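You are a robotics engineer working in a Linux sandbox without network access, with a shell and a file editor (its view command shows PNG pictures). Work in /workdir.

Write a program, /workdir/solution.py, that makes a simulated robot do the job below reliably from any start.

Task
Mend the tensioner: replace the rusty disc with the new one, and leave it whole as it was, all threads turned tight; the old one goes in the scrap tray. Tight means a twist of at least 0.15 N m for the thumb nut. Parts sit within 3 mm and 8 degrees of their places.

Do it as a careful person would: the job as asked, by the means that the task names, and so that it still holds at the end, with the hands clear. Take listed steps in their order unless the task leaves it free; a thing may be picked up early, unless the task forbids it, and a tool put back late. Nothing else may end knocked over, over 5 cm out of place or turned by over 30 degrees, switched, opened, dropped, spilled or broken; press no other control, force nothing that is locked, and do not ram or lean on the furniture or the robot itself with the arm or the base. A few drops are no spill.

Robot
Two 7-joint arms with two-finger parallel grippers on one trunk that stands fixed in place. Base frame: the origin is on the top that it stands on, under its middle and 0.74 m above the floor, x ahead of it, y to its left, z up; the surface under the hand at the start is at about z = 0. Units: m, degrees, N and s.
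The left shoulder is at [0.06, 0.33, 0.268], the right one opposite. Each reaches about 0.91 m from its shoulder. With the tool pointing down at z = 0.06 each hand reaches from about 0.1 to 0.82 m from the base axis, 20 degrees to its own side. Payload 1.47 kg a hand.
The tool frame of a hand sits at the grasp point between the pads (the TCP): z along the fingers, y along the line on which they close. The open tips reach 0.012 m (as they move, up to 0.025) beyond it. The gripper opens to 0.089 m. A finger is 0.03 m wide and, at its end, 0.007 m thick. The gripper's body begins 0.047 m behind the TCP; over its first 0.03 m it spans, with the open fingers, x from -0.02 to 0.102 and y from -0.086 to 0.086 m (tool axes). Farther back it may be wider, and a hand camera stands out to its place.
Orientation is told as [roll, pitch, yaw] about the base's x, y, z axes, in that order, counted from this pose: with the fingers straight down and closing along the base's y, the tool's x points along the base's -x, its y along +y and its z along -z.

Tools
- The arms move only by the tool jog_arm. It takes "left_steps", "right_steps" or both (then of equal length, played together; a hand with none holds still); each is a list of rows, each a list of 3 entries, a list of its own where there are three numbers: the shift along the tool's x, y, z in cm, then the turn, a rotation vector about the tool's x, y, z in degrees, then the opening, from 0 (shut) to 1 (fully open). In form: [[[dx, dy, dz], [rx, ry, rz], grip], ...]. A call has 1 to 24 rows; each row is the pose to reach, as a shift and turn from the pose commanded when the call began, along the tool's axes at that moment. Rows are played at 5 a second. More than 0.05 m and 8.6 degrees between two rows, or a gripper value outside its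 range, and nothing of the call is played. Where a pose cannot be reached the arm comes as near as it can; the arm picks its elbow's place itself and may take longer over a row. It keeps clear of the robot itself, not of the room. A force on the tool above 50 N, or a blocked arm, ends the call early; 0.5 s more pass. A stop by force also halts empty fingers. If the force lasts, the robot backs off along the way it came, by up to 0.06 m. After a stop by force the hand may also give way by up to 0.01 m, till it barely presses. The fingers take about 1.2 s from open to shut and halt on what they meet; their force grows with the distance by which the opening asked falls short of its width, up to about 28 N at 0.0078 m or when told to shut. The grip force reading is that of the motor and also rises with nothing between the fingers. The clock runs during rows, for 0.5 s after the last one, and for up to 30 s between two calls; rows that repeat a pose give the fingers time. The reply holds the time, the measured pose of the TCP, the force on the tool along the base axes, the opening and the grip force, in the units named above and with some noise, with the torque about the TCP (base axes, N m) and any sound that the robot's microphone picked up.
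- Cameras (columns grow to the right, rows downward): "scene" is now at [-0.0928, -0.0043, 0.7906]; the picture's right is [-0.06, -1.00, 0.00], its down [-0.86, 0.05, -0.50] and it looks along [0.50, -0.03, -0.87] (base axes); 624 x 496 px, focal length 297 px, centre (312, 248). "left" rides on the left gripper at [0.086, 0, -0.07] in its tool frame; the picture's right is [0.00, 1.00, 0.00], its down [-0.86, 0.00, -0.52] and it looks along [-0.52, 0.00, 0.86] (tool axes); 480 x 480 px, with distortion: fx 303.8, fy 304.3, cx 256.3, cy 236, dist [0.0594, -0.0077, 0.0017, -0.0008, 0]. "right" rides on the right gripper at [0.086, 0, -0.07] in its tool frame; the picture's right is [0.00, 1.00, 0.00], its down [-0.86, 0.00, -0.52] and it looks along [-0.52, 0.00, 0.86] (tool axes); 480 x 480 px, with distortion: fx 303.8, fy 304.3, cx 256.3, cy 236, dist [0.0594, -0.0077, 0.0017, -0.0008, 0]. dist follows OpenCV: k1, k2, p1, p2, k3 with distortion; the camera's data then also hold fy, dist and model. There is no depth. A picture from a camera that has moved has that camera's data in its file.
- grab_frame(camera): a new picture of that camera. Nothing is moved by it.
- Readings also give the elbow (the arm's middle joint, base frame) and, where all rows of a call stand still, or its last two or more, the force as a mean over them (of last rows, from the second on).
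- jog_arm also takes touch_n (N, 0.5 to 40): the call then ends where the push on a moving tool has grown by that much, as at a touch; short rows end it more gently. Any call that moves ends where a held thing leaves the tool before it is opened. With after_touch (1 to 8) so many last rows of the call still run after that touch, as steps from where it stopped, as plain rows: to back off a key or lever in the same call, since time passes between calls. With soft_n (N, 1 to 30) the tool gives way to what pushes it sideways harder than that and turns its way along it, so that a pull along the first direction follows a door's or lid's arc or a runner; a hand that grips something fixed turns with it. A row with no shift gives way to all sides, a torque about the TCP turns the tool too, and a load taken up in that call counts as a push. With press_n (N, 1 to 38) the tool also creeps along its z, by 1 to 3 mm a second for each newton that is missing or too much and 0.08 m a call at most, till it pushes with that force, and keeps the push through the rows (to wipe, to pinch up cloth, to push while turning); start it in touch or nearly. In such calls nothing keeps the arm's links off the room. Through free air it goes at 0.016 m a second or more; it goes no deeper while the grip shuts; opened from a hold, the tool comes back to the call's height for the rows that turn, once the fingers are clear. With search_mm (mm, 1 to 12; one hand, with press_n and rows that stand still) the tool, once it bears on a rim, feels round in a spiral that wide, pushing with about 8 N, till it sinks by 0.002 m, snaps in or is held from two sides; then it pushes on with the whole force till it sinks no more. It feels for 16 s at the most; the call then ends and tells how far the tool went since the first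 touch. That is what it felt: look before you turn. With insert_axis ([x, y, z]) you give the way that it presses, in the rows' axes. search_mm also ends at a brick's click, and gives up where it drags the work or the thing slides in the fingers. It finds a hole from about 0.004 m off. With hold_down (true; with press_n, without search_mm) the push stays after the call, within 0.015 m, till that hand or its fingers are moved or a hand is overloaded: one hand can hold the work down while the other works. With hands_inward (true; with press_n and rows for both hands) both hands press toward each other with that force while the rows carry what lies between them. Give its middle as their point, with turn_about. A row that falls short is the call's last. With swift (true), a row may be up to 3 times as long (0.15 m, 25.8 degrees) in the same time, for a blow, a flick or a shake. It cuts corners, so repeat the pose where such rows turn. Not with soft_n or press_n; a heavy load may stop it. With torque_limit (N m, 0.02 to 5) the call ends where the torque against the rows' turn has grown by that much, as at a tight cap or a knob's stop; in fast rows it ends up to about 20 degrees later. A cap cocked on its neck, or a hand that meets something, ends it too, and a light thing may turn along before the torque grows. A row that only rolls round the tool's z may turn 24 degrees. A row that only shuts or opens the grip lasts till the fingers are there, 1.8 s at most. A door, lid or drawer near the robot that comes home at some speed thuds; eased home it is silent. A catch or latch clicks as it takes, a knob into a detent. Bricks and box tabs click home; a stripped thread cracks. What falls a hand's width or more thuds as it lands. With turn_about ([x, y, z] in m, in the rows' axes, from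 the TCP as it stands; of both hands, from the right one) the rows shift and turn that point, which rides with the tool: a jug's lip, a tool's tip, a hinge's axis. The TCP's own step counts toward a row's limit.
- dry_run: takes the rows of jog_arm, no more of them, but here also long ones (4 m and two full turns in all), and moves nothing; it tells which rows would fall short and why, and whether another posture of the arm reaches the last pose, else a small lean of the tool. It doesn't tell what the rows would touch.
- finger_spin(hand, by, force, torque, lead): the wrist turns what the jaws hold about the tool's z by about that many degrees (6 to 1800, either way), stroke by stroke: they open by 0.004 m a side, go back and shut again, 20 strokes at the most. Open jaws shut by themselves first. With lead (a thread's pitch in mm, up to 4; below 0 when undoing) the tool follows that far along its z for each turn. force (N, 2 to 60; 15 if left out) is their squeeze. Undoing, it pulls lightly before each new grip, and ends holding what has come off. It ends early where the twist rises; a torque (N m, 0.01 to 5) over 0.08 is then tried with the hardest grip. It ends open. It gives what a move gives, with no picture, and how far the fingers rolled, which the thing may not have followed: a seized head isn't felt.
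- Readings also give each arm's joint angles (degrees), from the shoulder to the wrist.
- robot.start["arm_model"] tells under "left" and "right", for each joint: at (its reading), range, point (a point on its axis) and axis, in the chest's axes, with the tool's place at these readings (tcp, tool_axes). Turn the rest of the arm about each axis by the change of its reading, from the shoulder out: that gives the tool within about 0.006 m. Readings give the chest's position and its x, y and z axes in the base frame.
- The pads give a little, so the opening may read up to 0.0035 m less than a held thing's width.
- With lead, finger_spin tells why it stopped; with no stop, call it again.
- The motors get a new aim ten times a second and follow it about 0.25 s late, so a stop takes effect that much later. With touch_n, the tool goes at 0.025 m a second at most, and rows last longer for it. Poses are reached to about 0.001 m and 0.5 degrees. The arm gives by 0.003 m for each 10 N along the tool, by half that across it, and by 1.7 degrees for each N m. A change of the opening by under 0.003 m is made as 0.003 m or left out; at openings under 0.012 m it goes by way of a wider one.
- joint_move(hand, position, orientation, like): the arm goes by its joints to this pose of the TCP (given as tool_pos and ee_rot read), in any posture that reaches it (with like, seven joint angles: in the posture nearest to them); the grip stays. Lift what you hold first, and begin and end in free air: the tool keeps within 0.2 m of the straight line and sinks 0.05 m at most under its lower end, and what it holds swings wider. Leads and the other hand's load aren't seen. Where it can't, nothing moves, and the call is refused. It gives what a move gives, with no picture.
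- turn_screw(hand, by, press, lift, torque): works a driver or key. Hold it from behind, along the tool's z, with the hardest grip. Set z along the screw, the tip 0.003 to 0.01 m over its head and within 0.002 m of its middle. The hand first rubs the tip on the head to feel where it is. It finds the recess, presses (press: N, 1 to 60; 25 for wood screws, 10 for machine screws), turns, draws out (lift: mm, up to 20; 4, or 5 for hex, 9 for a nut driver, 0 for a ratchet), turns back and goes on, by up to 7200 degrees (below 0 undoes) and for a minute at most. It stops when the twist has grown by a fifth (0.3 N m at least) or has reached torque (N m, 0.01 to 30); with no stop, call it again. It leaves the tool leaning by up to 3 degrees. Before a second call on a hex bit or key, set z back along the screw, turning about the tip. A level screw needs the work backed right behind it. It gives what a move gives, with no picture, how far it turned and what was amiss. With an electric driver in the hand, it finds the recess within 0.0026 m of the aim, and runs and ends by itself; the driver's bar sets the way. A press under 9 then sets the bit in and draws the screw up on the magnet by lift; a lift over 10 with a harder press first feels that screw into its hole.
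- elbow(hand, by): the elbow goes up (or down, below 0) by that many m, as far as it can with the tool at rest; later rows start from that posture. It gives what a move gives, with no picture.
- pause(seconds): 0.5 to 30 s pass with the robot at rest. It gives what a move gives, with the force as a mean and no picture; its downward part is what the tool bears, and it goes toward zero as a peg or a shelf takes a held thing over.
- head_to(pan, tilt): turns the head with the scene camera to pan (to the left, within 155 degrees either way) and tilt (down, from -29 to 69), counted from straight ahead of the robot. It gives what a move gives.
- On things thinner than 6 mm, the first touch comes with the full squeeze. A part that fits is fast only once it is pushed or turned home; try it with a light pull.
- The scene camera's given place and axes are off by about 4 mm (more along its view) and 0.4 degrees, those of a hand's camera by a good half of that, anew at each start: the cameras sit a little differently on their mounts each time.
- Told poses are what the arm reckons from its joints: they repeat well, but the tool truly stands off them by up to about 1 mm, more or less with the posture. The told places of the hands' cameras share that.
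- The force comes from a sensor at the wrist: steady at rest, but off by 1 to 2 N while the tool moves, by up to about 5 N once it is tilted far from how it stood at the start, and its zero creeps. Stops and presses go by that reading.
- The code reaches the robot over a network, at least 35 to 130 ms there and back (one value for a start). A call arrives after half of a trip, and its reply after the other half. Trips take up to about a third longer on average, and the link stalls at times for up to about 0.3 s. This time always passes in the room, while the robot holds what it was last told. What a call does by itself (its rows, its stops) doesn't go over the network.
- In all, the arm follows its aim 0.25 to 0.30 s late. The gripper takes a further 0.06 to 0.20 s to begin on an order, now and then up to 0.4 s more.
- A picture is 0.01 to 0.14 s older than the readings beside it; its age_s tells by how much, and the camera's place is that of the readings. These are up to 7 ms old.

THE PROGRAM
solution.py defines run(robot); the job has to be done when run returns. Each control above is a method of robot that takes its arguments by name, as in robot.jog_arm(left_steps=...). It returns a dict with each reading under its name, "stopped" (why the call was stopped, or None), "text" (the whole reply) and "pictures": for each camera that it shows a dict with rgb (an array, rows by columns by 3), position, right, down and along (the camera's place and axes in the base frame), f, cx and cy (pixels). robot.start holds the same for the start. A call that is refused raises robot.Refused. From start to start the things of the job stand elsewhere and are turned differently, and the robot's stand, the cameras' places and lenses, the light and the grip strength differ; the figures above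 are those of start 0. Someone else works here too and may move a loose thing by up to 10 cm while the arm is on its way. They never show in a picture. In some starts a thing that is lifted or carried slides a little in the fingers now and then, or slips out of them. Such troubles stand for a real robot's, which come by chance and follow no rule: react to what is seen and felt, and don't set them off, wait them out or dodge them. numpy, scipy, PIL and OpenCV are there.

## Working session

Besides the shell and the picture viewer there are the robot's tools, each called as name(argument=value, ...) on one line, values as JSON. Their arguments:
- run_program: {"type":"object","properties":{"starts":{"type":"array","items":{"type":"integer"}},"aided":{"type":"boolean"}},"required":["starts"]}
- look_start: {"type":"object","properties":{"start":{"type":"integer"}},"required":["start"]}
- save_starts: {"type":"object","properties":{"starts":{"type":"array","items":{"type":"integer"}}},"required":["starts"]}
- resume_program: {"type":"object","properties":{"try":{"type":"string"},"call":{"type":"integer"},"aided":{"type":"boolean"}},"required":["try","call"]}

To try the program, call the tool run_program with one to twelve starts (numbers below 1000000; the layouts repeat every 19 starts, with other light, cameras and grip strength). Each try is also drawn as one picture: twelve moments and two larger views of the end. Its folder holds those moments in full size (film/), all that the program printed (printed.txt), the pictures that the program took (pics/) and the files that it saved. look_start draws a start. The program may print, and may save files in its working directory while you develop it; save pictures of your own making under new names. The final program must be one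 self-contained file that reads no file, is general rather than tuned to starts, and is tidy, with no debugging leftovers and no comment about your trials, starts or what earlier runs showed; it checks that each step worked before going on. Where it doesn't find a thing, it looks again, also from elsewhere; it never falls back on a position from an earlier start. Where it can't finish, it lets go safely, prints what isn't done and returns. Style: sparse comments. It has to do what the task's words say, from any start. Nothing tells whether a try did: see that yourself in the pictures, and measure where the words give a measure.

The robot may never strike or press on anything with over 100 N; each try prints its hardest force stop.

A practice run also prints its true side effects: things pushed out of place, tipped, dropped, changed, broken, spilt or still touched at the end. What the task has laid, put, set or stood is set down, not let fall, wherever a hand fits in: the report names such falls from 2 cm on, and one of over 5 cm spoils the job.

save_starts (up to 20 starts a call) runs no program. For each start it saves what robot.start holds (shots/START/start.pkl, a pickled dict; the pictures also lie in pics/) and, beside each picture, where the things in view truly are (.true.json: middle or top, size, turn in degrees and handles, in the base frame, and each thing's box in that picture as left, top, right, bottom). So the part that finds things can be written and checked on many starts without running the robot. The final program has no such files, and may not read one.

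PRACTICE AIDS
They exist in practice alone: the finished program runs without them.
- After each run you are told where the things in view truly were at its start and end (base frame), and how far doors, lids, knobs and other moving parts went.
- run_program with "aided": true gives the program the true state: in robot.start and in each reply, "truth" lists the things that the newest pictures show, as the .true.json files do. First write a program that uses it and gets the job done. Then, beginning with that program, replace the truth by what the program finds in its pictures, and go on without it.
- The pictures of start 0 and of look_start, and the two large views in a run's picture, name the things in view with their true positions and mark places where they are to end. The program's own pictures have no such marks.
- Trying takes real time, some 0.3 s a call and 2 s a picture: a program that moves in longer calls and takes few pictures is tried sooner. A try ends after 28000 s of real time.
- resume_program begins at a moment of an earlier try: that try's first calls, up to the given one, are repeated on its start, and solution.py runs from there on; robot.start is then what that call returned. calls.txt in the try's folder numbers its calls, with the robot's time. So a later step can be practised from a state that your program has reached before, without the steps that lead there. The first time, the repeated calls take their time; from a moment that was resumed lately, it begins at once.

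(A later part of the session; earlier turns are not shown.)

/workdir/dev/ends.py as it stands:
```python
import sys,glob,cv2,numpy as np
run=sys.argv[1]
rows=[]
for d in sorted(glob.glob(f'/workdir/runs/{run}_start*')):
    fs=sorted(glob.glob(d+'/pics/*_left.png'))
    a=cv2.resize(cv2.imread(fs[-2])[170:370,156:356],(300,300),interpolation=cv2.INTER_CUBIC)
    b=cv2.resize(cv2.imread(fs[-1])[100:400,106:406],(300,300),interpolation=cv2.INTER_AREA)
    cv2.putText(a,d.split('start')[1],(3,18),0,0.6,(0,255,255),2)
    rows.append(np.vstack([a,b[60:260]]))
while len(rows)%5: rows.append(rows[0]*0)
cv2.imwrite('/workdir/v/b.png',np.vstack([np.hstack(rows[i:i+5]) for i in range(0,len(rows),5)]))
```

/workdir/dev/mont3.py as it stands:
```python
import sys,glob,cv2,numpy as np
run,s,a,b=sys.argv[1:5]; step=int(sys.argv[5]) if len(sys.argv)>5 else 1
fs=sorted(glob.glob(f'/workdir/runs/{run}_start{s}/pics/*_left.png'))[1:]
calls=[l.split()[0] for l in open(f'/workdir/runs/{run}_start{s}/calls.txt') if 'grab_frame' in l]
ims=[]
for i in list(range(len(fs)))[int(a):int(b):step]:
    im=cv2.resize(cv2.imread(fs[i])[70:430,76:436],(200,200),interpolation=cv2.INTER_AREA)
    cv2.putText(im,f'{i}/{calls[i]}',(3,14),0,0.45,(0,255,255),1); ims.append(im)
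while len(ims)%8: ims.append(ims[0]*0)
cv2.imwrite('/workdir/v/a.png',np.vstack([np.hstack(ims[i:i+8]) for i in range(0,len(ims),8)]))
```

View /workdir/v/b.png

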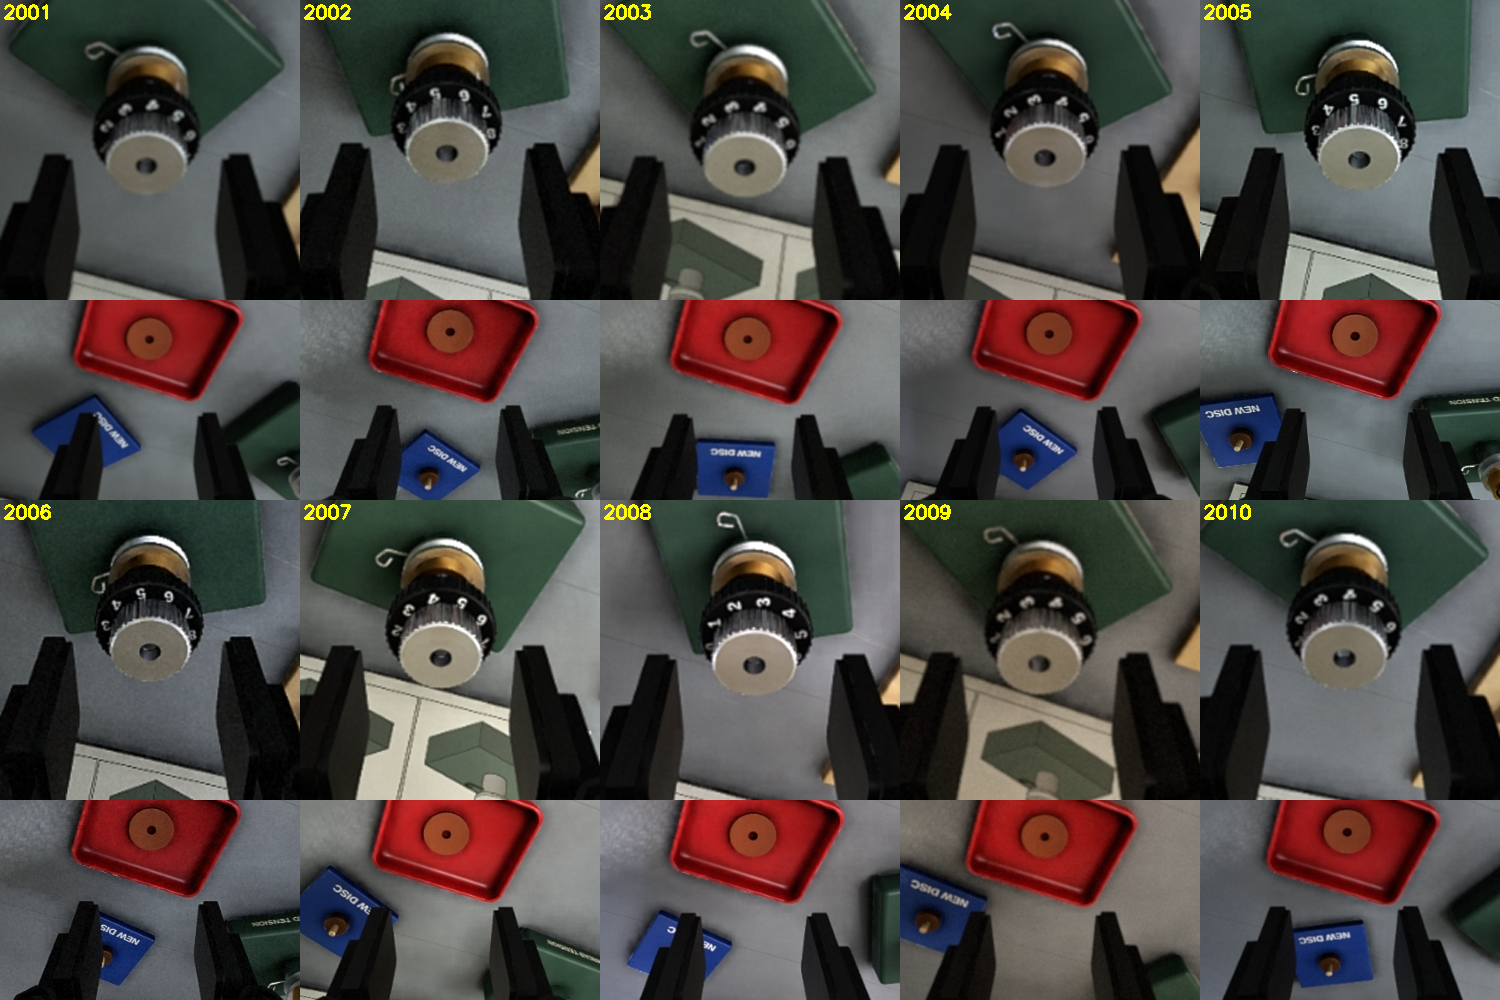

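View /workdir/v/a.png

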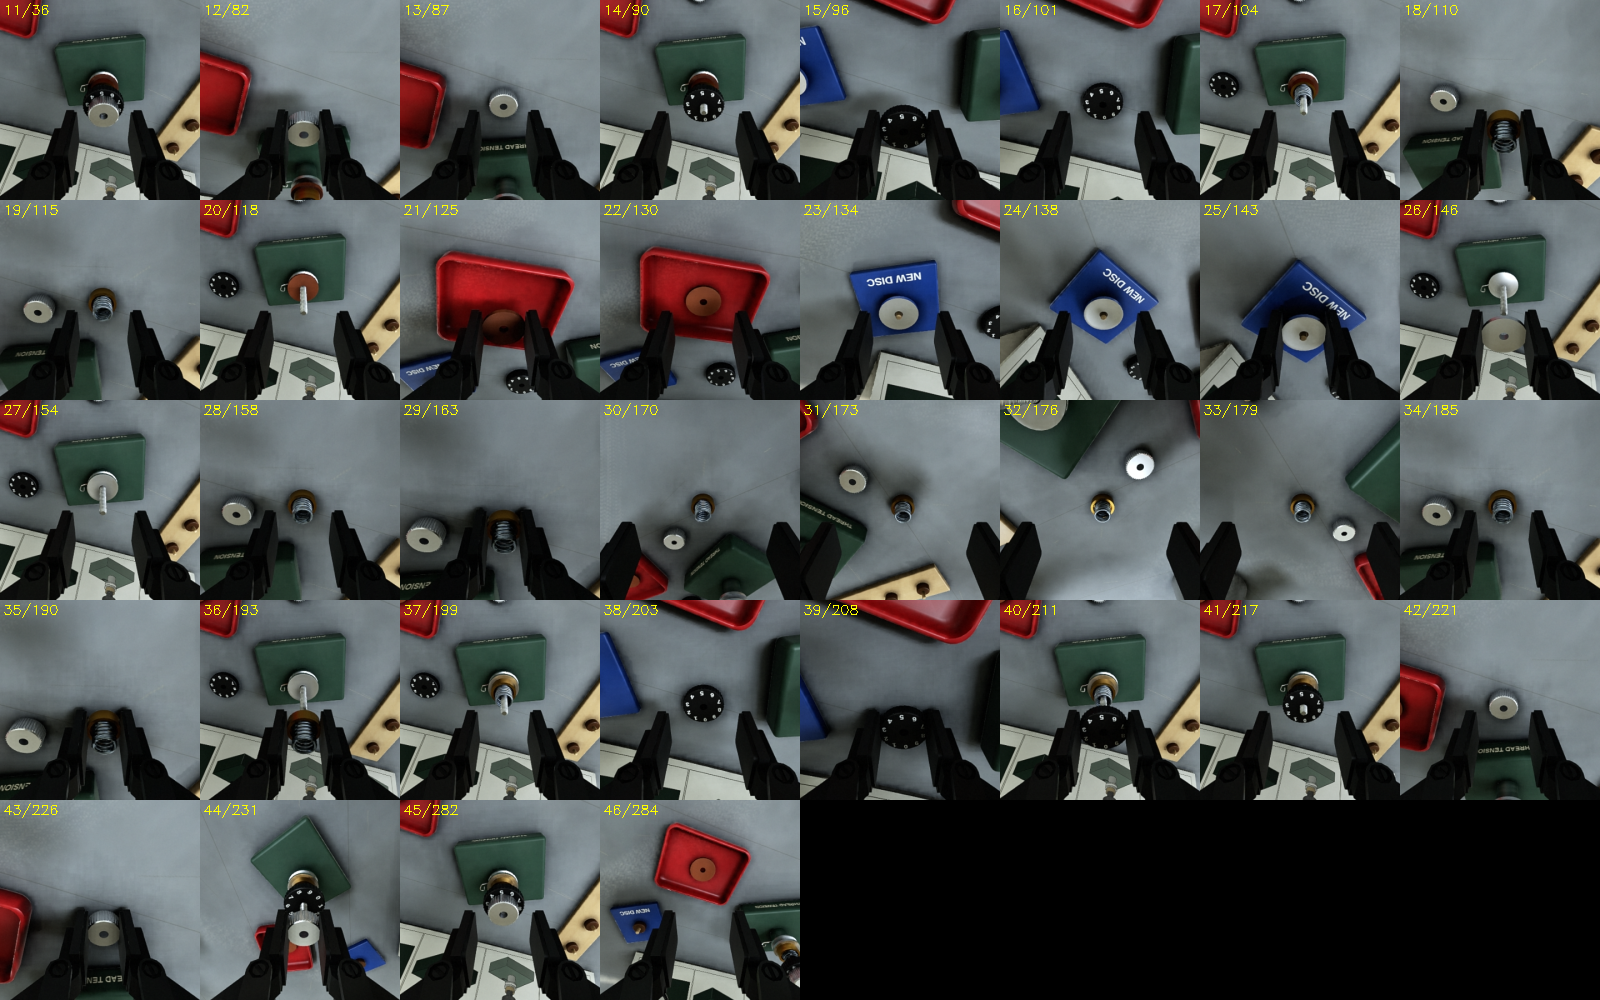

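```bash
cd /workdir && sed -n 158,172p runs/051_start2005/calls.txt | cut -c1-250; for d in runs/051_start*; do echo $d; grep -v "jog_arm$\|grab_frame$\|pause$\|joint_move$\|dry_run$" $d/calls.txt | cut -c1-160 | head -5; done
```

```text
158 259.0 s grab_frame
159 260.1 s jog_arm
160 262.3 s jog_arm
161 263.5 s jog_arm
162 265.0 s jog_arm
163 265.1 s grab_frame
164 266.9 s jog_arm
165 268.3 s jog_arm
166 269.8 s jog_arm
167 271.4 s jog_arm
168 271.5 s dry_run
169 274.2 s jog_arm
170 274.3 s grab_frame
171 274.4 s dry_run
172 278.3 s jog_arm
runs/051_start2001
runs/051_start2002
runs/051_start2003
runs/051_start2004
runs/051_start2005
runs/051_start2006
runs/051_start2007
runs/051_start2008
runs/051_start2009
runs/051_start2010
```

run_program(starts=[2011,2012,2013,2014,2015,2016,2017,2018,2019,2020,2021,2022], aided=false)

```text
start 2011: the program ran to its end; ended at 527 s after 298 calls; force stops 0; side effects: none; picture: runs/052_start2011/film.png
truly, at the start (base frame, m): tensioner block middle [0.352, 0.051, 0.048], turned -64.0 degrees; new disc middle [0.373, -0.117, 0.019], turned -90.0 degrees; spring cup middle [0.352, 0.051, 0.059], turned -64.0 degrees; tension spring middle [0.352, 0.051, 0.068], turned -64.0 degrees; number ring middle [0.352, 0.051, 0.082], turned -64.0 degrees; thumb nut middle [0.352, 0.051, 0.093], turned -64.0 degrees; rusty disc middle [0.352, 0.051, 0.053], turned -64.0 degrees; scrap tray top [0.248, -0.083, 0.004], turned -90.0 degrees; tensioner leaflet middle [0.545, 0.107, 0.133], turned -93.0 degrees; spare disc holder middle [0.373, -0.117, 0.013], turned -90.0 degrees; parts board middle [0.308, 0.207, 0.013], turned 0.0 degrees; short frame clamp middle [0.388, 0.362, 0.007], turned -102.0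 degrees; long frame clamp middle [0.248, 0.362, 0.007], turned -2.0 degrees; scrap tray middle [0.248, -0.083, 0.009], turned -90.0 degrees; patchwork strip middle [0.403, 0.537, 0.027], turned -90.0 degrees; border frame middle [0.263, 0.537, 0.018], turned -90.0 degrees
truly, at the end (base frame, m): tensioner block middle [0.352, 0.051, 0.048], turned -64.0 degrees; new disc middle [0.351, 0.051, 0.052], turned -99.0 degrees; number ring middle [0.352, 0.051, 0.082], turned -65.0 degrees; thumb nut middle [0.352, 0.051, 0.093], turned -167.0 degrees; rusty disc middle [0.244, -0.085, 0.007], turned -74.0 degrees; scrap tray top [0.248, -0.083, 0.004], turned -90.0 degrees; tensioner leaflet middle [0.545, 0.107, 0.133], turned -93.0 degrees; scrap tray middle [0.248, -0.083, 0.009], turned -90.0 degrees; spare disc holder middle [0.373, -0.117, 0.013], turned -90.0 degrees; parts board middle [0.308, 0.207, 0.013], turned 0.0 degrees

start 2012: the program ran to its end; ended at 443 s after 255 calls; force stops 0; side effects: none; picture: runs/052_start2012/film.png
truly, at the start (base frame, m): tensioner block middle [0.352, 0.06, 0.048], turned -47.0 degrees; new disc middle [0.382, -0.112, 0.019], turned -65.0 degrees; spring cup middle [0.352, 0.06, 0.059], turned -47.0 degrees; number ring middle [0.352, 0.06, 0.082], turned -47.0 degrees; thumb nut middle [0.352, 0.06, 0.093], turned -47.0 degrees; rusty disc middle [0.352, 0.06, 0.053], turned -47.0 degrees; scrap tray top [0.248, -0.083, 0.004], turned -90.0 degrees; tensioner leaflet middle [0.555, 0.16, 0.133], turned -91.0 degrees; parts board middle [0.308, 0.207, 0.013], turned 0.0 degrees; spare disc holder middle [0.382, -0.112, 0.013], turned -65.0 degrees; short frame clamp middle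 [0.388, 0.362, 0.007], turned -102.0 degrees; scrap tray middle [0.248, -0.083, 0.009], turned -90.0 degrees; long frame clamp middle [0.248, 0.362, 0.007], turned -2.0 degrees; patchwork strip middle [0.403, 0.537, 0.027], turned -90.0 degrees
truly, at the end (base frame, m): tensioner block middle [0.352, 0.061, 0.048], turned -47.0 degrees; new disc middle [0.353, 0.06, 0.052], turned -65.0 degrees; spring cup middle [0.352, 0.061, 0.059], turned -47.0 degrees; number ring middle [0.352, 0.06, 0.082], turned -47.0 degrees; thumb nut middle [0.352, 0.061, 0.093], turned -70.0 degrees; rusty disc middle [0.25, -0.086, 0.007], turned -57.0 degrees; scrap tray top [0.248, -0.083, 0.004], turned -90.0 degrees; scrap tray middle [0.248, -0.083, 0.009], turned -90.0 degrees; spare disc holder middle [0.382, -0.112, 0.013], turned -65.0 degrees; tensioner leaflet middle [0.555, 0.16, 0.133], turned -91.0 degrees; parts board middle [0.308, 0.207, 0.013], turned 0.0 degrees

start 2013: the program ran to its end; ended at 1100 s after 555 calls; force stops 0; side effects: none; picture: runs/052_start2013/film.png
truly, at the start (base frame, m): tensioner block middle [0.215, 0.118, 0.048], turned -68.0 degrees; new disc middle [0.429, -0.053, 0.019], turned -92.0 degrees; number ring middle [0.215, 0.118, 0.082], turned -68.0 degrees; thumb nut middle [0.215, 0.118, 0.093], turned -68.0 degrees; rusty disc middle [0.215, 0.118, 0.053], turned -68.0 degrees; scrap tray top [0.298, -0.033, 0.004], turned -90.0 degrees; parts board middle [0.358, 0.257, 0.013], turned 0.0 degrees; tensioner leaflet middle [0.626, 0.128, 0.133], turned -88.0 degrees; long frame clamp middle [0.298, 0.412, 0.007], turned -2.0 degrees; short frame clamp middle [0.438, 0.412, 0.007], turned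 -102.0 degrees; spare disc holder middle [0.429, -0.053, 0.013], turned -92.0 degrees; scrap tray middle [0.298, -0.033, 0.009], turned -90.0 degrees; patchwork strip middle [0.453, 0.587, 0.027], turned -90.0 degrees; border frame middle [0.313, 0.587, 0.018], turned -90.0 degrees
truly, at the end (base frame, m): tensioner block middle [0.215, 0.118, 0.048], turned -68.0 degrees; number ring middle [0.215, 0.118, 0.082], turned -68.0 degrees; thumb nut middle [0.215, 0.118, 0.093], turned -177.0 degrees; rusty disc middle [0.299, -0.032, 0.007], turned -77.0 degrees; scrap tray top [0.298, -0.033, 0.004], turned -90.0 degrees; scrap tray middle [0.298, -0.033, 0.009], turned -90.0 degrees; spare disc holder middle [0.429, -0.053, 0.013], turned -92.0 degrees; tensioner leaflet middle [0.626, 0.128, 0.133], turned -88.0 degrees; parts board middle [0.358, 0.257, 0.013], turned 0.0 degrees

start 2014: the program ran to its end; ended at 424 s after 250 calls; force stops 0; side effects: none; picture: runs/052_start2014/film.png
truly, at the start (base frame, m): tensioner block middle [0.32, 0.036, 0.048], turned -100.0 degrees; new disc middle [0.422, -0.099, 0.019], turned -79.0 degrees; spring cup middle [0.32, 0.036, 0.059], turned -100.0 degrees; number ring middle [0.32, 0.036, 0.082], turned -100.0 degrees; thumb nut middle [0.32, 0.036, 0.093], turned -100.0 degrees; rusty disc middle [0.32, 0.036, 0.053], turned -100.0 degrees; scrap tray top [0.298, -0.133, 0.004], turned -90.0 degrees; parts board middle [0.358, 0.157, 0.013], turned 0.0 degrees; short frame clamp middle [0.438, 0.312, 0.007], turned -102.0 degrees; tensioner leaflet middle [0.586, -0.079, 0.133], turned -90.0 degrees; spare disc holder middle [0.422, -0.099, 0.013], turned -79.0 degrees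; scrap tray middle [0.298, -0.133, 0.009], turned -90.0 degrees; long frame clamp middle [0.298, 0.312, 0.007], turned -2.0 degrees; patchwork strip middle [0.453, 0.487, 0.027], turned -90.0 degrees; border frame middle [0.313, 0.487, 0.018], turned -90.0 degrees
truly, at the end (base frame, m): tensioner block middle [0.32, 0.036, 0.048], turned -100.0 degrees; new disc middle [0.32, 0.036, 0.053], turned -80.0 degrees; spring cup middle [0.32, 0.036, 0.059], turned -100.0 degrees; tension spring middle [0.321, 0.035, 0.068], turned -96.0 degrees; number ring middle [0.32, 0.036, 0.082], turned -100.0 degrees; thumb nut middle [0.32, 0.036, 0.093], turned 159.0 degrees; rusty disc middle [0.296, -0.132, 0.007], turned -110.0 degrees; scrap tray top [0.298, -0.133, 0.004], turned -90.0 degrees; parts board middle [0.358, 0.157, 0.013], turned 0.0 degrees; spare disc holder middle [0.422, -0.099, 0.013], turned -79.0 degrees; scrap tray middle [0.298, -0.133, 0.009], turned -90.0 degrees; tensioner leaflet middle [0.586, -0.079, 0.133], turned -90.0 degrees; long frame clamp middle [0.298, 0.312, 0.007], turned -2.0 degrees; short frame clamp middle [0.438, 0.312, 0.007], turned -102.0 degrees

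start 2015: the program ran to its end; ended at 457 s after 252 calls; force stops 0; side effects: none; picture: runs/052_start2015/film.png
truly, at the start (base frame, m): tensioner block middle [0.179, 0.044, 0.048], turned -75.0 degrees; new disc middle [0.316, 0.081, 0.019], turned -63.0 degrees; number ring middle [0.179, 0.044, 0.082], turned -75.0 degrees; thumb nut middle [0.179, 0.044, 0.093], turned -75.0 degrees; rusty disc middle [0.179, 0.044, 0.053], turned -75.0 degrees; scrap tray top [0.298, -0.033, 0.004], turned -90.0 degrees; parts board middle [0.358, 0.257, 0.013], turned 0.0 degrees; scrap tray middle [0.298, -0.033, 0.009], turned -90.0 degrees; short frame clamp middle [0.438, 0.412, 0.007], turned -102.0 degrees; long frame clamp middle [0.298, 0.412, 0.007], turned -2.0 degrees; tensioner leaflet middle [0.599, 0.138, 0.133], turned -86.0 degrees; spare disc holder middle [0.316, 0.081, 0.013], turned -63.0 degrees; patchwork strip middle [0.453, 0.587, 0.027], turned -90.0 degrees; border frame middle [0.313, 0.587, 0.018], turned -90.0 degrees
truly, at the end (base frame, m): tensioner block middle [0.179, 0.044, 0.048], turned -75.0 degrees; new disc middle [0.179, 0.044, 0.053], turned -62.0 degrees; spring cup middle [0.179, 0.044, 0.059], turned -82.0 degrees; number ring middle [0.179, 0.044, 0.082], turned -79.0 degrees; thumb nut middle [0.179, 0.044, 0.093], turned -175.0 degrees; rusty disc middle [0.298, -0.036, 0.007], turned -86.0 degrees; scrap tray top [0.298, -0.033, 0.004], turned -90.0 degrees; spare disc holder middle [0.316, 0.081, 0.013], turned -63.0 degrees; scrap tray middle [0.298, -0.033, 0.009], turned -90.0 degrees; tensioner leaflet middle [0.599, 0.138, 0.133], turned -86.0 degrees; parts board middle [0.358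, 0.257, 0.013], turned 0.0 degrees

start 2016: the program ran to its end; ended at 432 s after 256 calls; force stops 0; side effects: none; picture: runs/052_start2016/film.png
truly, at the start (base frame, m): tensioner block middle [0.396, 0.058, 0.048], turned -61.0 degrees; new disc middle [0.447, -0.103, 0.019], turned -93.0 degrees; spring cup middle [0.395, 0.058, 0.059], turned -61.0 degrees; tension spring middle [0.395, 0.058, 0.068], turned -61.0 degrees; number ring middle [0.395, 0.058, 0.082], turned -61.0 degrees; thumb nut middle [0.396, 0.058, 0.093], turned -61.0 degrees; rusty disc middle [0.395, 0.058, 0.053], turned -61.0 degrees; scrap tray top [0.298, -0.083, 0.004], turned -90.0 degrees; tensioner leaflet middle [0.618, 0.008, 0.133], turned -87.0 degrees; spare disc holder middle [0.447, -0.103, 0.013], turned -93.0 degrees; parts board middle [0.358, 0.207, 0.013], turned 0.0 degrees; scrap tray middle [0.298, -0.083, 0.009], turned -90.0 degrees; short frame clamp middle [0.438, 0.362, 0.007], turned -102.0 degrees; long frame clamp middle [0.298, 0.362, 0.007], turned -2.0 degrees; patchwork strip middle [0.453, 0.537, 0.027], turned -90.0 degrees
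truly, at the end (base frame, m): tensioner block middle [0.395, 0.058, 0.048], turned -61.0 degrees; new disc middle [0.396, 0.058, 0.052], turned -92.0 degrees; number ring middle [0.396, 0.059, 0.082], turned -61.0 degrees; thumb nut middle [0.395, 0.058, 0.093], turned -162.0 degrees; rusty disc middle [0.296, -0.086, 0.007], turned -69.0 degrees; scrap tray top [0.298, -0.083, 0.004], turned -90.0 degrees; scrap tray middle [0.298, -0.083, 0.009], turned -90.0 degrees; spare disc holder middle [0.447, -0.103, 0.013], turned -93.0 degrees; tensioner leaflet middle [0.618, 0.008, 0.133], turned -87.0 degrees; parts board middle [0.358, 0.207, 0.013], turned 0.0 degrees

start 2017: the program ran to its end; ended at 469 s after 280 calls; force stops 0; side effects: none; picture: runs/052_start2017/film.png
truly, at the start (base frame, m): tensioner block middle [0.328, 0.053, 0.048], turned -122.0 degrees; new disc middle [0.368, -0.12, 0.019], turned -80.0 degrees; spring cup middle [0.328, 0.053, 0.059], turned -122.0 degrees; number ring middle [0.328, 0.053, 0.082], turned -122.0 degrees; thumb nut middle [0.328, 0.053, 0.093], turned -122.0 degrees; rusty disc middle [0.328, 0.053, 0.053], turned -122.0 degrees; scrap tray top [0.248, -0.083, 0.004], turned -90.0 degrees; tensioner leaflet middle [0.566, -0.018, 0.133], turned -87.0 degrees; spare disc holder middle [0.368, -0.12, 0.013], turned -80.0 degrees; parts board middle [0.308, 0.207, 0.013], turned 0.0 degrees; short frame clamp middle [0.388, 0.362, 0.007], turned -102.0 degrees; scrap tray middle [0.248, -0.083, 0.009], turned -90.0 degrees; long frame clamp middle [0.248, 0.362, 0.007], turned -2.0 degrees; patchwork strip middle [0.403, 0.537, 0.027], turned -90.0 degrees; border frame middle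 [0.263, 0.537, 0.018], turned -90.0 degrees
truly, at the end (base frame, m): tensioner block middle [0.328, 0.053, 0.048], turned -122.0 degrees; new disc middle [0.328, 0.052, 0.052], turned -82.0 degrees; spring cup middle [0.327, 0.053, 0.059], turned -121.0 degrees; tension spring middle [0.327, 0.053, 0.068], turned -121.0 degrees; number ring middle [0.328, 0.053, 0.082], turned -123.0 degrees; thumb nut middle [0.328, 0.053, 0.093], turned 149.0 degrees; rusty disc middle [0.246, -0.084, 0.007], turned -131.0 degrees; scrap tray top [0.248, -0.083, 0.004], turned -90.0 degrees; tensioner leaflet middle [0.566, -0.018, 0.133], turned -87.0 degrees; scrap tray middle [0.248, -0.083, 0.009], turned -90.0 degrees; spare disc holder middle [0.368, -0.12, 0.013], turned -80.0 degrees; parts board middle [0.308, 0.207, 0.013], turned 0.0 degrees

start 2018: the program ran to its end; ended at 438 s after 255 calls; force stops 0; side effects: none; picture: runs/052_start2018/film.png
truly, at the start (base frame, m): tensioner block middle [0.344, 0.1, 0.048], turned -120.0 degrees; new disc middle [0.404, -0.091, 0.019], turned -56.0 degrees; spring cup middle [0.344, 0.1, 0.059], turned -120.0 degrees; number ring middle [0.344, 0.1, 0.082], turned -120.0 degrees; thumb nut middle [0.344, 0.1, 0.093], turned -120.0 degrees; rusty disc middle [0.344, 0.1, 0.053], turned -120.0 degrees; scrap tray top [0.298, -0.033, 0.004], turned -90.0 degrees; spare disc holder middle [0.404, -0.091, 0.013], turned -56.0 degrees; scrap tray middle [0.298, -0.033, 0.009], turned -90.0 degrees; parts board middle [0.358, 0.257, 0.013], turned 0.0 degrees; long frame clamp middle [0.298, 0.412, 0.007], turned -2.0 degrees; short frame clamp middle [0.438, 0.412, 0.007], turned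 -102.0 degrees; tensioner leaflet middle [0.622, 0.14, 0.133], turned -90.0 degrees; border frame middle [0.313, 0.587, 0.018], turned -90.0 degrees; patchwork strip middle [0.453, 0.587, 0.027], turned -90.0 degrees
truly, at the end (base frame, m): tensioner block middle [0.344, 0.1, 0.048], turned -120.0 degrees; new disc middle [0.344, 0.1, 0.053], turned -55.0 degrees; spring cup middle [0.344, 0.099, 0.059], turned -120.0 degrees; tension spring middle [0.344, 0.099, 0.068], turned -130.0 degrees; number ring middle [0.345, 0.1, 0.082], turned -116.0 degrees; thumb nut middle [0.344, 0.1, 0.093], turned 71.0 degrees; rusty disc middle [0.296, -0.033, 0.007], turned -130.0 degrees; scrap tray top [0.298, -0.033, 0.004], turned -90.0 degrees; scrap tray middle [0.298, -0.033, 0.009], turned -90.0 degrees; spare disc holder middle [0.404, -0.091, 0.013], turned -56.0 degrees; tensioner leaflet middle [0.622, 0.14, 0.133], turned -90.0 degrees; parts board middle [0.358, 0.257, 0.013], turned 0.0 degrees

start 2019: the program ran to its end; ended at 532 s after 296 calls; force stops 0; side effects: none; picture: runs/052_start2019/film.png
truly, at the start (base frame, m): tensioner block middle [0.313, 0.057, 0.048], turned -93.0 degrees; new disc middle [0.358, -0.127, 0.019], turned -84.0 degrees; spring cup middle [0.313, 0.057, 0.059], turned -93.0 degrees; number ring middle [0.313, 0.057, 0.082], turned -93.0 degrees; thumb nut middle [0.313, 0.057, 0.093], turned -93.0 degrees; rusty disc middle [0.313, 0.057, 0.053], turned -93.0 degrees; scrap tray top [0.248, -0.083, 0.004], turned -90.0 degrees; short frame clamp middle [0.388, 0.362, 0.007], turned -102.0 degrees; parts board middle [0.308, 0.207, 0.013], turned 0.0 degrees; spare disc holder middle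 [0.358, -0.127, 0.013], turned -84.0 degrees; tensioner leaflet middle [0.55, 0.059, 0.133], turned -91.0 degrees; scrap tray middle [0.248, -0.083, 0.009], turned -90.0 degrees; long frame clamp middle [0.248, 0.362, 0.007], turned -2.0 degrees; patchwork strip middle [0.403, 0.537, 0.027], turned -90.0 degrees; border frame middle [0.263, 0.537, 0.018], turned -90.0 degrees
truly, at the end (base frame, m): tensioner block middle [0.313, 0.057, 0.048], turned -93.0 degrees; new disc middle [0.313, 0.057, 0.053], turned -85.0 degrees; spring cup middle [0.313, 0.057, 0.059], turned -92.0 degrees; tension spring middle [0.313, 0.057, 0.068], turned -92.0 degrees; number ring middle [0.314, 0.057, 0.082], turned -93.0 degrees; thumb nut middle [0.313, 0.057, 0.093], turned -153.0 degrees; rusty disc middle [0.248, -0.082, 0.007], turned -103.0 degrees; scrap tray top [0.248, -0.083, 0.004], turned -90.0 degrees; tensioner leaflet middle [0.55, 0.059, 0.133], turned -91.0 degrees; scrap tray middle [0.248, -0.083, 0.009], turned -90.0 degrees; spare disc holder middle [0.358, -0.127, 0.013], turned -84.0 degrees; parts board middle [0.308, 0.207, 0.013], turned 0.0 degrees

start 2020: the program ran to its end; ended at 443 s after 263 calls; force stops 0; side effects: none; picture: runs/052_start2020/film.png
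truly, at the start (base frame, m): tensioner block middle [0.303, 0.065, 0.048], turned -112.0 degrees; new disc middle [0.365, -0.103, 0.019], turned -127.0 degrees; spring cup middle [0.303, 0.065, 0.059], turned -112.0 degrees; number ring middle [0.303, 0.065, 0.082], turned -112.0 degrees; thumb nut middle [0.303, 0.065, 0.093], turned -112.0 degrees; rusty disc middle [0.303, 0.065, 0.053], turned -112.0 degrees; scrap tray top [0.248, -0.083, 0.004], turned -90.0 degrees; tensioner leaflet middle [0.569, -0.027, 0.133], turned -92.0 degrees; spare disc holder middle [0.365, -0.103, 0.013], turned -127.0 degrees; parts board middle [0.308, 0.207, 0.013], turned 0.0 degrees; short frame clamp middle [0.388, 0.362, 0.007], turned -102.0 degrees; scrap tray middle [0.248, -0.083, 0.009], turned -90.0 degrees; long frame clamp middle [0.248, 0.362, 0.007], turned -2.0 degrees; patchwork strip middle [0.403, 0.537, 0.027], turned -90.0 degrees; border frame middle [0.263, 0.537, 0.018], turned -90.0 degrees
truly, at the end (base frame, m): tensioner block middle [0.303, 0.065, 0.048], turned -112.0 degrees; new disc middle [0.303, 0.065, 0.052], turned -128.0 degrees; spring cup middle [0.303, 0.065, 0.059], turned -114.0 degrees; tension spring middle [0.303, 0.065, 0.068], turned -114.0 degrees; number ring middle [0.303, 0.064, 0.082], turned -113.0 degrees; thumb nut middle [0.303, 0.065, 0.093], turned -35.0 degrees; rusty disc middle [0.248, -0.088, 0.007], turned -123.0 degrees; scrap tray top [0.248, -0.083, 0.004], turned -90.0 degrees; tensioner leaflet middle [0.569, -0.027, 0.133], turned -92.0 degrees; spare disc holder middle [0.365, -0.103, 0.013], turned -127.0 degrees; scrap tray middle [0.248, -0.083, 0.009], turned -90.0 degrees; parts board middle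 [0.308, 0.207, 0.013], turned 0.0 degrees

start 2021: the program ran to its end; ended at 452 s after 255 calls; force stops 0; side effects: none; picture: runs/052_start2021/film.png
truly, at the start (base frame, m): tensioner block middle [0.313, 0.128, 0.048], turned -56.0 degrees; new disc middle [0.387, -0.003, 0.019], turned -112.0 degrees; number ring middle [0.313, 0.128, 0.082], turned -56.0 degrees; thumb nut middle [0.313, 0.128, 0.093], turned -56.0 degrees; scrap tray top [0.248, -0.033, 0.004], turned -90.0 degrees; tensioner leaflet middle [0.569, 0.118, 0.133], turned -90.0 degrees; short frame clamp middle [0.388, 0.412, 0.007], turned -102.0 degrees; spare disc holder middle [0.387, -0.003, 0.013], turned -112.0 degrees; patchwork strip middle [0.403, 0.587, 0.027], turned -90.0 degrees; parts board middle [0.308, 0.257, 0.013], turned 0.0 degrees; scrap tray middle [0.248, -0.033, 0.009], turned -90.0 degrees
truly, at the end (base frame, m): tensioner block middle [0.313, 0.128, 0.048], turned -56.0 degrees; new disc middle [0.313, 0.129, 0.052], turned -114.0 degrees; spring cup middle [0.313, 0.129, 0.059], turned -56.0 degrees; tension spring middle [0.313, 0.129, 0.068], turned -56.0 degrees; number ring middle [0.313, 0.129, 0.082], turned -56.0 degrees; thumb nut middle [0.313, 0.128, 0.093], turned -29.0 degrees; rusty disc middle [0.25, -0.034, 0.007], turned -65.0 degrees; scrap tray top [0.248, -0.033, 0.004], turned -90.0 degrees; spare disc holder middle [0.387, -0.003, 0.013], turned -112.0 degrees; scrap tray middle [0.248, -0.033, 0.009], turned -90.0 degrees; tensioner leaflet middle [0.569, 0.118, 0.133], turned -90.0 degrees; parts board middle [0.308, 0.257, 0.013], turned 0.0 degrees

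start 2022: the program ran to its end; ended at 425 s after 248 calls; force stops 0; side effects: none; picture: runs/052_start2022/film.png
truly, at the start (base frame, m): tensioner block middle [0.315, 0.077, 0.048], turned -125.0 degrees; new disc middle [0.332, -0.051, 0.019], turned -74.0 degrees; spring cup middle [0.315, 0.077, 0.059], turned -125.0 degrees; number ring middle [0.315, 0.077, 0.082], turned -125.0 degrees; thumb nut middle [0.315, 0.077, 0.093], turned -125.0 degrees; rusty disc middle [0.315, 0.077, 0.053], turned -125.0 degrees; scrap tray top [0.198, -0.083, 0.004], turned -90.0 degrees; tensioner leaflet middle [0.519, 0.043, 0.133], turned -88.0 degrees; spare disc holder middle [0.332, -0.051, 0.013], turned -74.0 degrees; parts board middle [0.258, 0.207, 0.013], turned 0.0 degrees; short frame clamp middle [0.338, 0.362, 0.007], turned -102.0 degrees; scrap tray middle [0.198, -0.083, 0.009], turned -90.0 degrees; long frame clamp middle [0.198, 0.362, 0.007], turned -2.0 degrees; patchwork strip middle [0.353, 0.537, 0.027], turned -90.0 degrees
truly, at the end (base frame, m): tensioner block middle [0.314, 0.077, 0.048], turned -125.0 degrees; number ring middle [0.315, 0.077, 0.082], turned -126.0 degrees; thumb nut middle [0.314, 0.077, 0.093], turned -120.0 degrees; rusty disc middle [0.197, -0.086, 0.007], turned -135.0 degrees; scrap tray top [0.198, -0.083, 0.004], turned -90.0 degrees; tensioner leaflet middle [0.519, 0.043, 0.133], turned -88.0 degrees; spare disc holder middle [0.332, -0.051, 0.013], turned -74.0 degrees; scrap tray middle [0.198, -0.083, 0.009], turned -90.0 degrees; parts board middle [0.258, 0.207, 0.013], turned 0.0 degrees; short frame clamp middle [0.338, 0.362, 0.007], turned -102.0 degrees
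```

```bash
cd /workdir && for d in runs/052_start*; do echo $d $(wc -c < $d/printed.txt) $(ls $d/pics | wc -l); done; python3 dev/ends.py 052; python3 dev/mont3.py 052 2013 11 120 2; ls dev
```

```text
runs/052_start2011 0 118
runs/052_start2012 0 86
runs/052_start2013 0 214
runs/052_start2014 0 86
runs/052_start2015 0 86
runs/052_start2016 0 88
runs/052_start2017 0 100
runs/052_start2018 0 92
runs/052_start2019 0 116
runs/052_start2020 0 86
runs/052_start2021 0 86
runs/052_start2022 0 88
agree.py
base0.py
bias.py
build.sh
cal.py
cupeval.py
dialx.py
dialy.py
e1.py
e2.py
e3.py
e4.py
e5.py
ends.py
errs.py
fallback_solution.py
final_candidate.py
fk.py
geo.py
h.py
ik.py
ins.py
last.sh
mont.py
mont2.py
mont3.py
moved.py
ov.py
pic.py
presses.py
sub.py
tr.sh
v1.py
v2.py
v3.py
v4.py
v5.py
v6.py
v7.py
v8.py
wrap.py
x_dial.py
x_drop.py
x_fake.py
x_flip.py
x_lean.py
x_near.py
x_noring.py
x_old.py
x_res.py
x_slip.py
x_spike.py
x_tmp.py
x_torque.py
x_view.py
```

View /workdir/v/b.png

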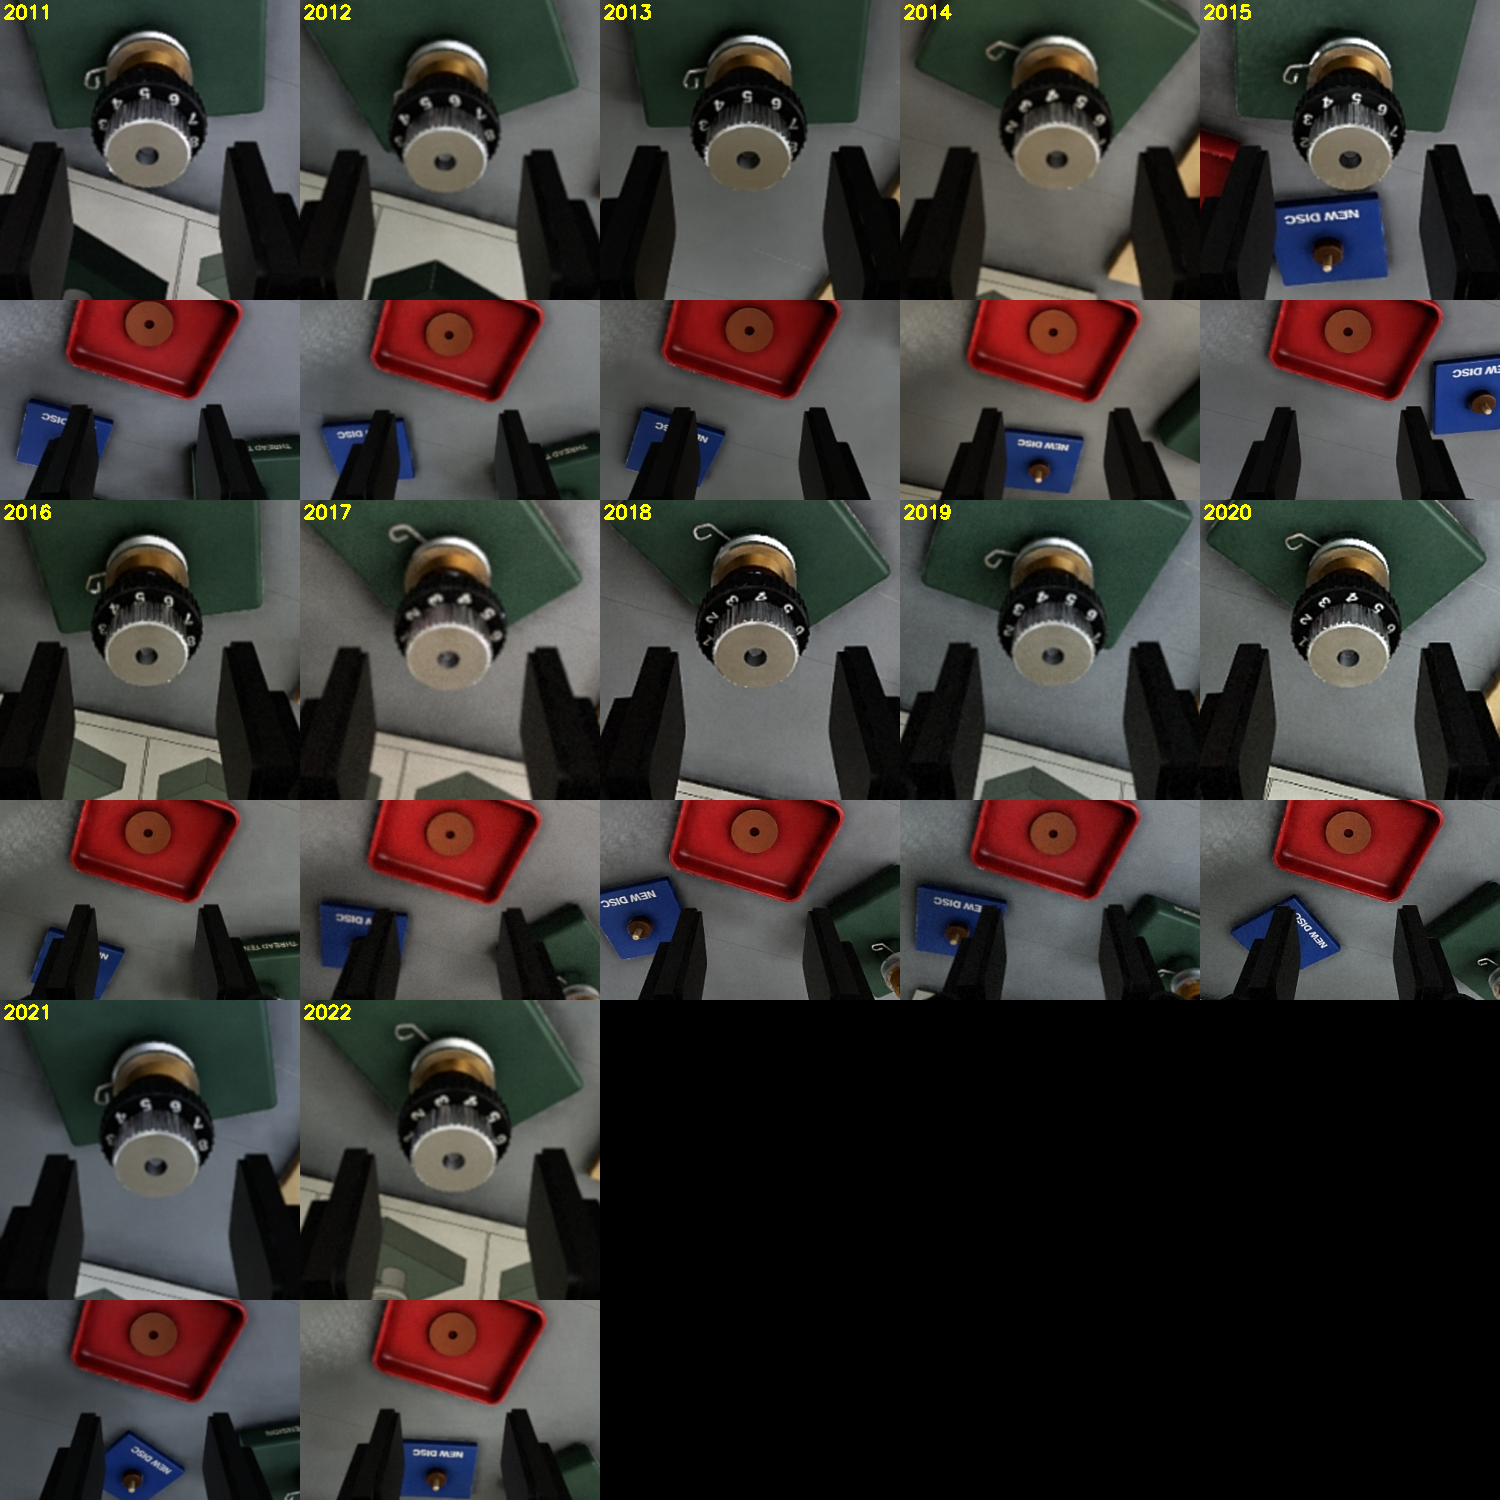

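View /workdir/v/a.png

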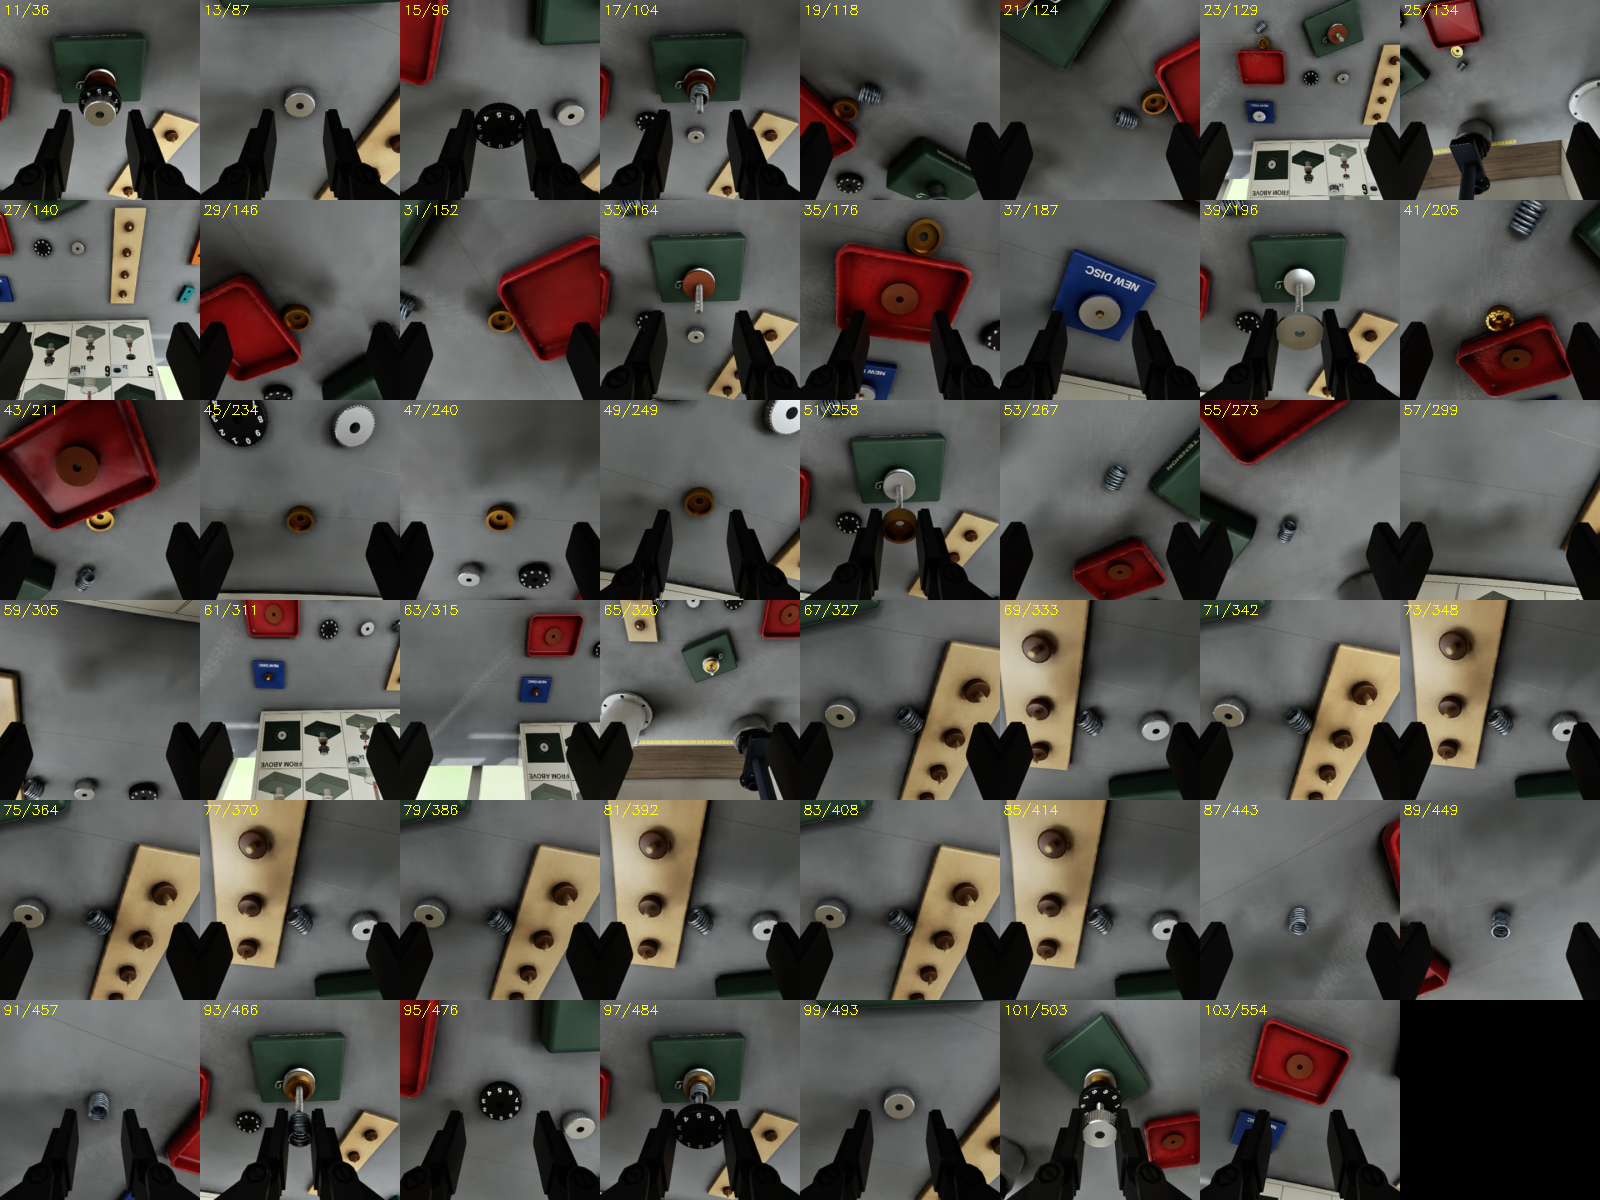

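```bash
cd /workdir && for s in 2011 2017 2018 2019; do python3 dev/mont3.py 052 $s 11 60 1; cp v/a.png v/m$s.png; done; python3 - <<'P'
import cv2,numpy as np
for n,(a,b) in enumerate(((2011,2017),(2018,2019))):
    ims=[cv2.resize(cv2.imread(f'/workdir/v/m{s}.png'),None,fx=0.7,fy=0.7,interpolation=cv2.INTER_AREA) for s in (a,b)]
    cv2.imwrite(f'/workdir/v/c{n}.png',np.vstack([ims[0],np.full((12,ims[0].shape[1],3),255,np.uint8),ims[1]]))
P
cat dev/x_torque.py; cat dev/x_res.py | head -40; tail -3 runs/052_start2020/calls.txt
```

```text
def _probe(job, sign, n):
    arm = job.arm
    arm.fingers(0.038); job.over_post(); arm.turn_to(arm.bearing(job.post) + 150)
    arm.move(at(job.post, NUT.seat + NUT.tips + reach(0.024) + 2 * MM), step=0.005)
    idle = arm.read('torque')[2]; arm.grip(0.024); out = []
    for i in range(n):
        arm.roll(2 * sign); out.append(round(float(arm.read('torque')[2] - idle), 2))
        if out[-1] > 0.25: break
    arm.fingers(0.038); arm.move(at(job.post, HOVER)); job.look()
    return out
def experiment(robot):
    job = Job(robot); job.prepare()
    print('as found, undoing', _probe(job, -1, 12))
    job.work()
    print("after, undoing", _probe(job, -1, 12))
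    job.withdraw()
def experiment(robot):
    if 'arm_model' not in robot.start:
        robot.start['arm_model'] = _pickle.load(open('/workdir/shots/%d/start.pkl' % (1006 % 19), 'rb'))['arm_model']
    job = Job(robot)
    job.mount = np.array([-0.00044904018334929755, -0.0007236133612274175, 0.0015853190149998884, 0.00037947825378813454, -0.002112099878646954, -0.001374225408837252])
    job.white = np.array([1.0106383, 1.01818182, 0.96923077])
    job.arm.gap = float(job.arm.read('finger_gap'))
    t = job.table
    t.stack = [LOWER, NEW, CUP, SPRING, RING]; job.scrapped = True
    job.table.wall = None; job.overview = None
    job.survey(); t.block.xy = np.array([0.21537126, 0.118015])
    job.last_seen[OLD] = t.tray.xy; job.last_seen[NUT] = np.array([0.24, 0.03, 0.0]); t.nut_axis = UP
    troubles = job.work(); job.withdraw(); print(job.undone(), troubles)
261 439.7 s jog_arm
262 439.8 s grab_frame
263 442.7 s jog_arm
```

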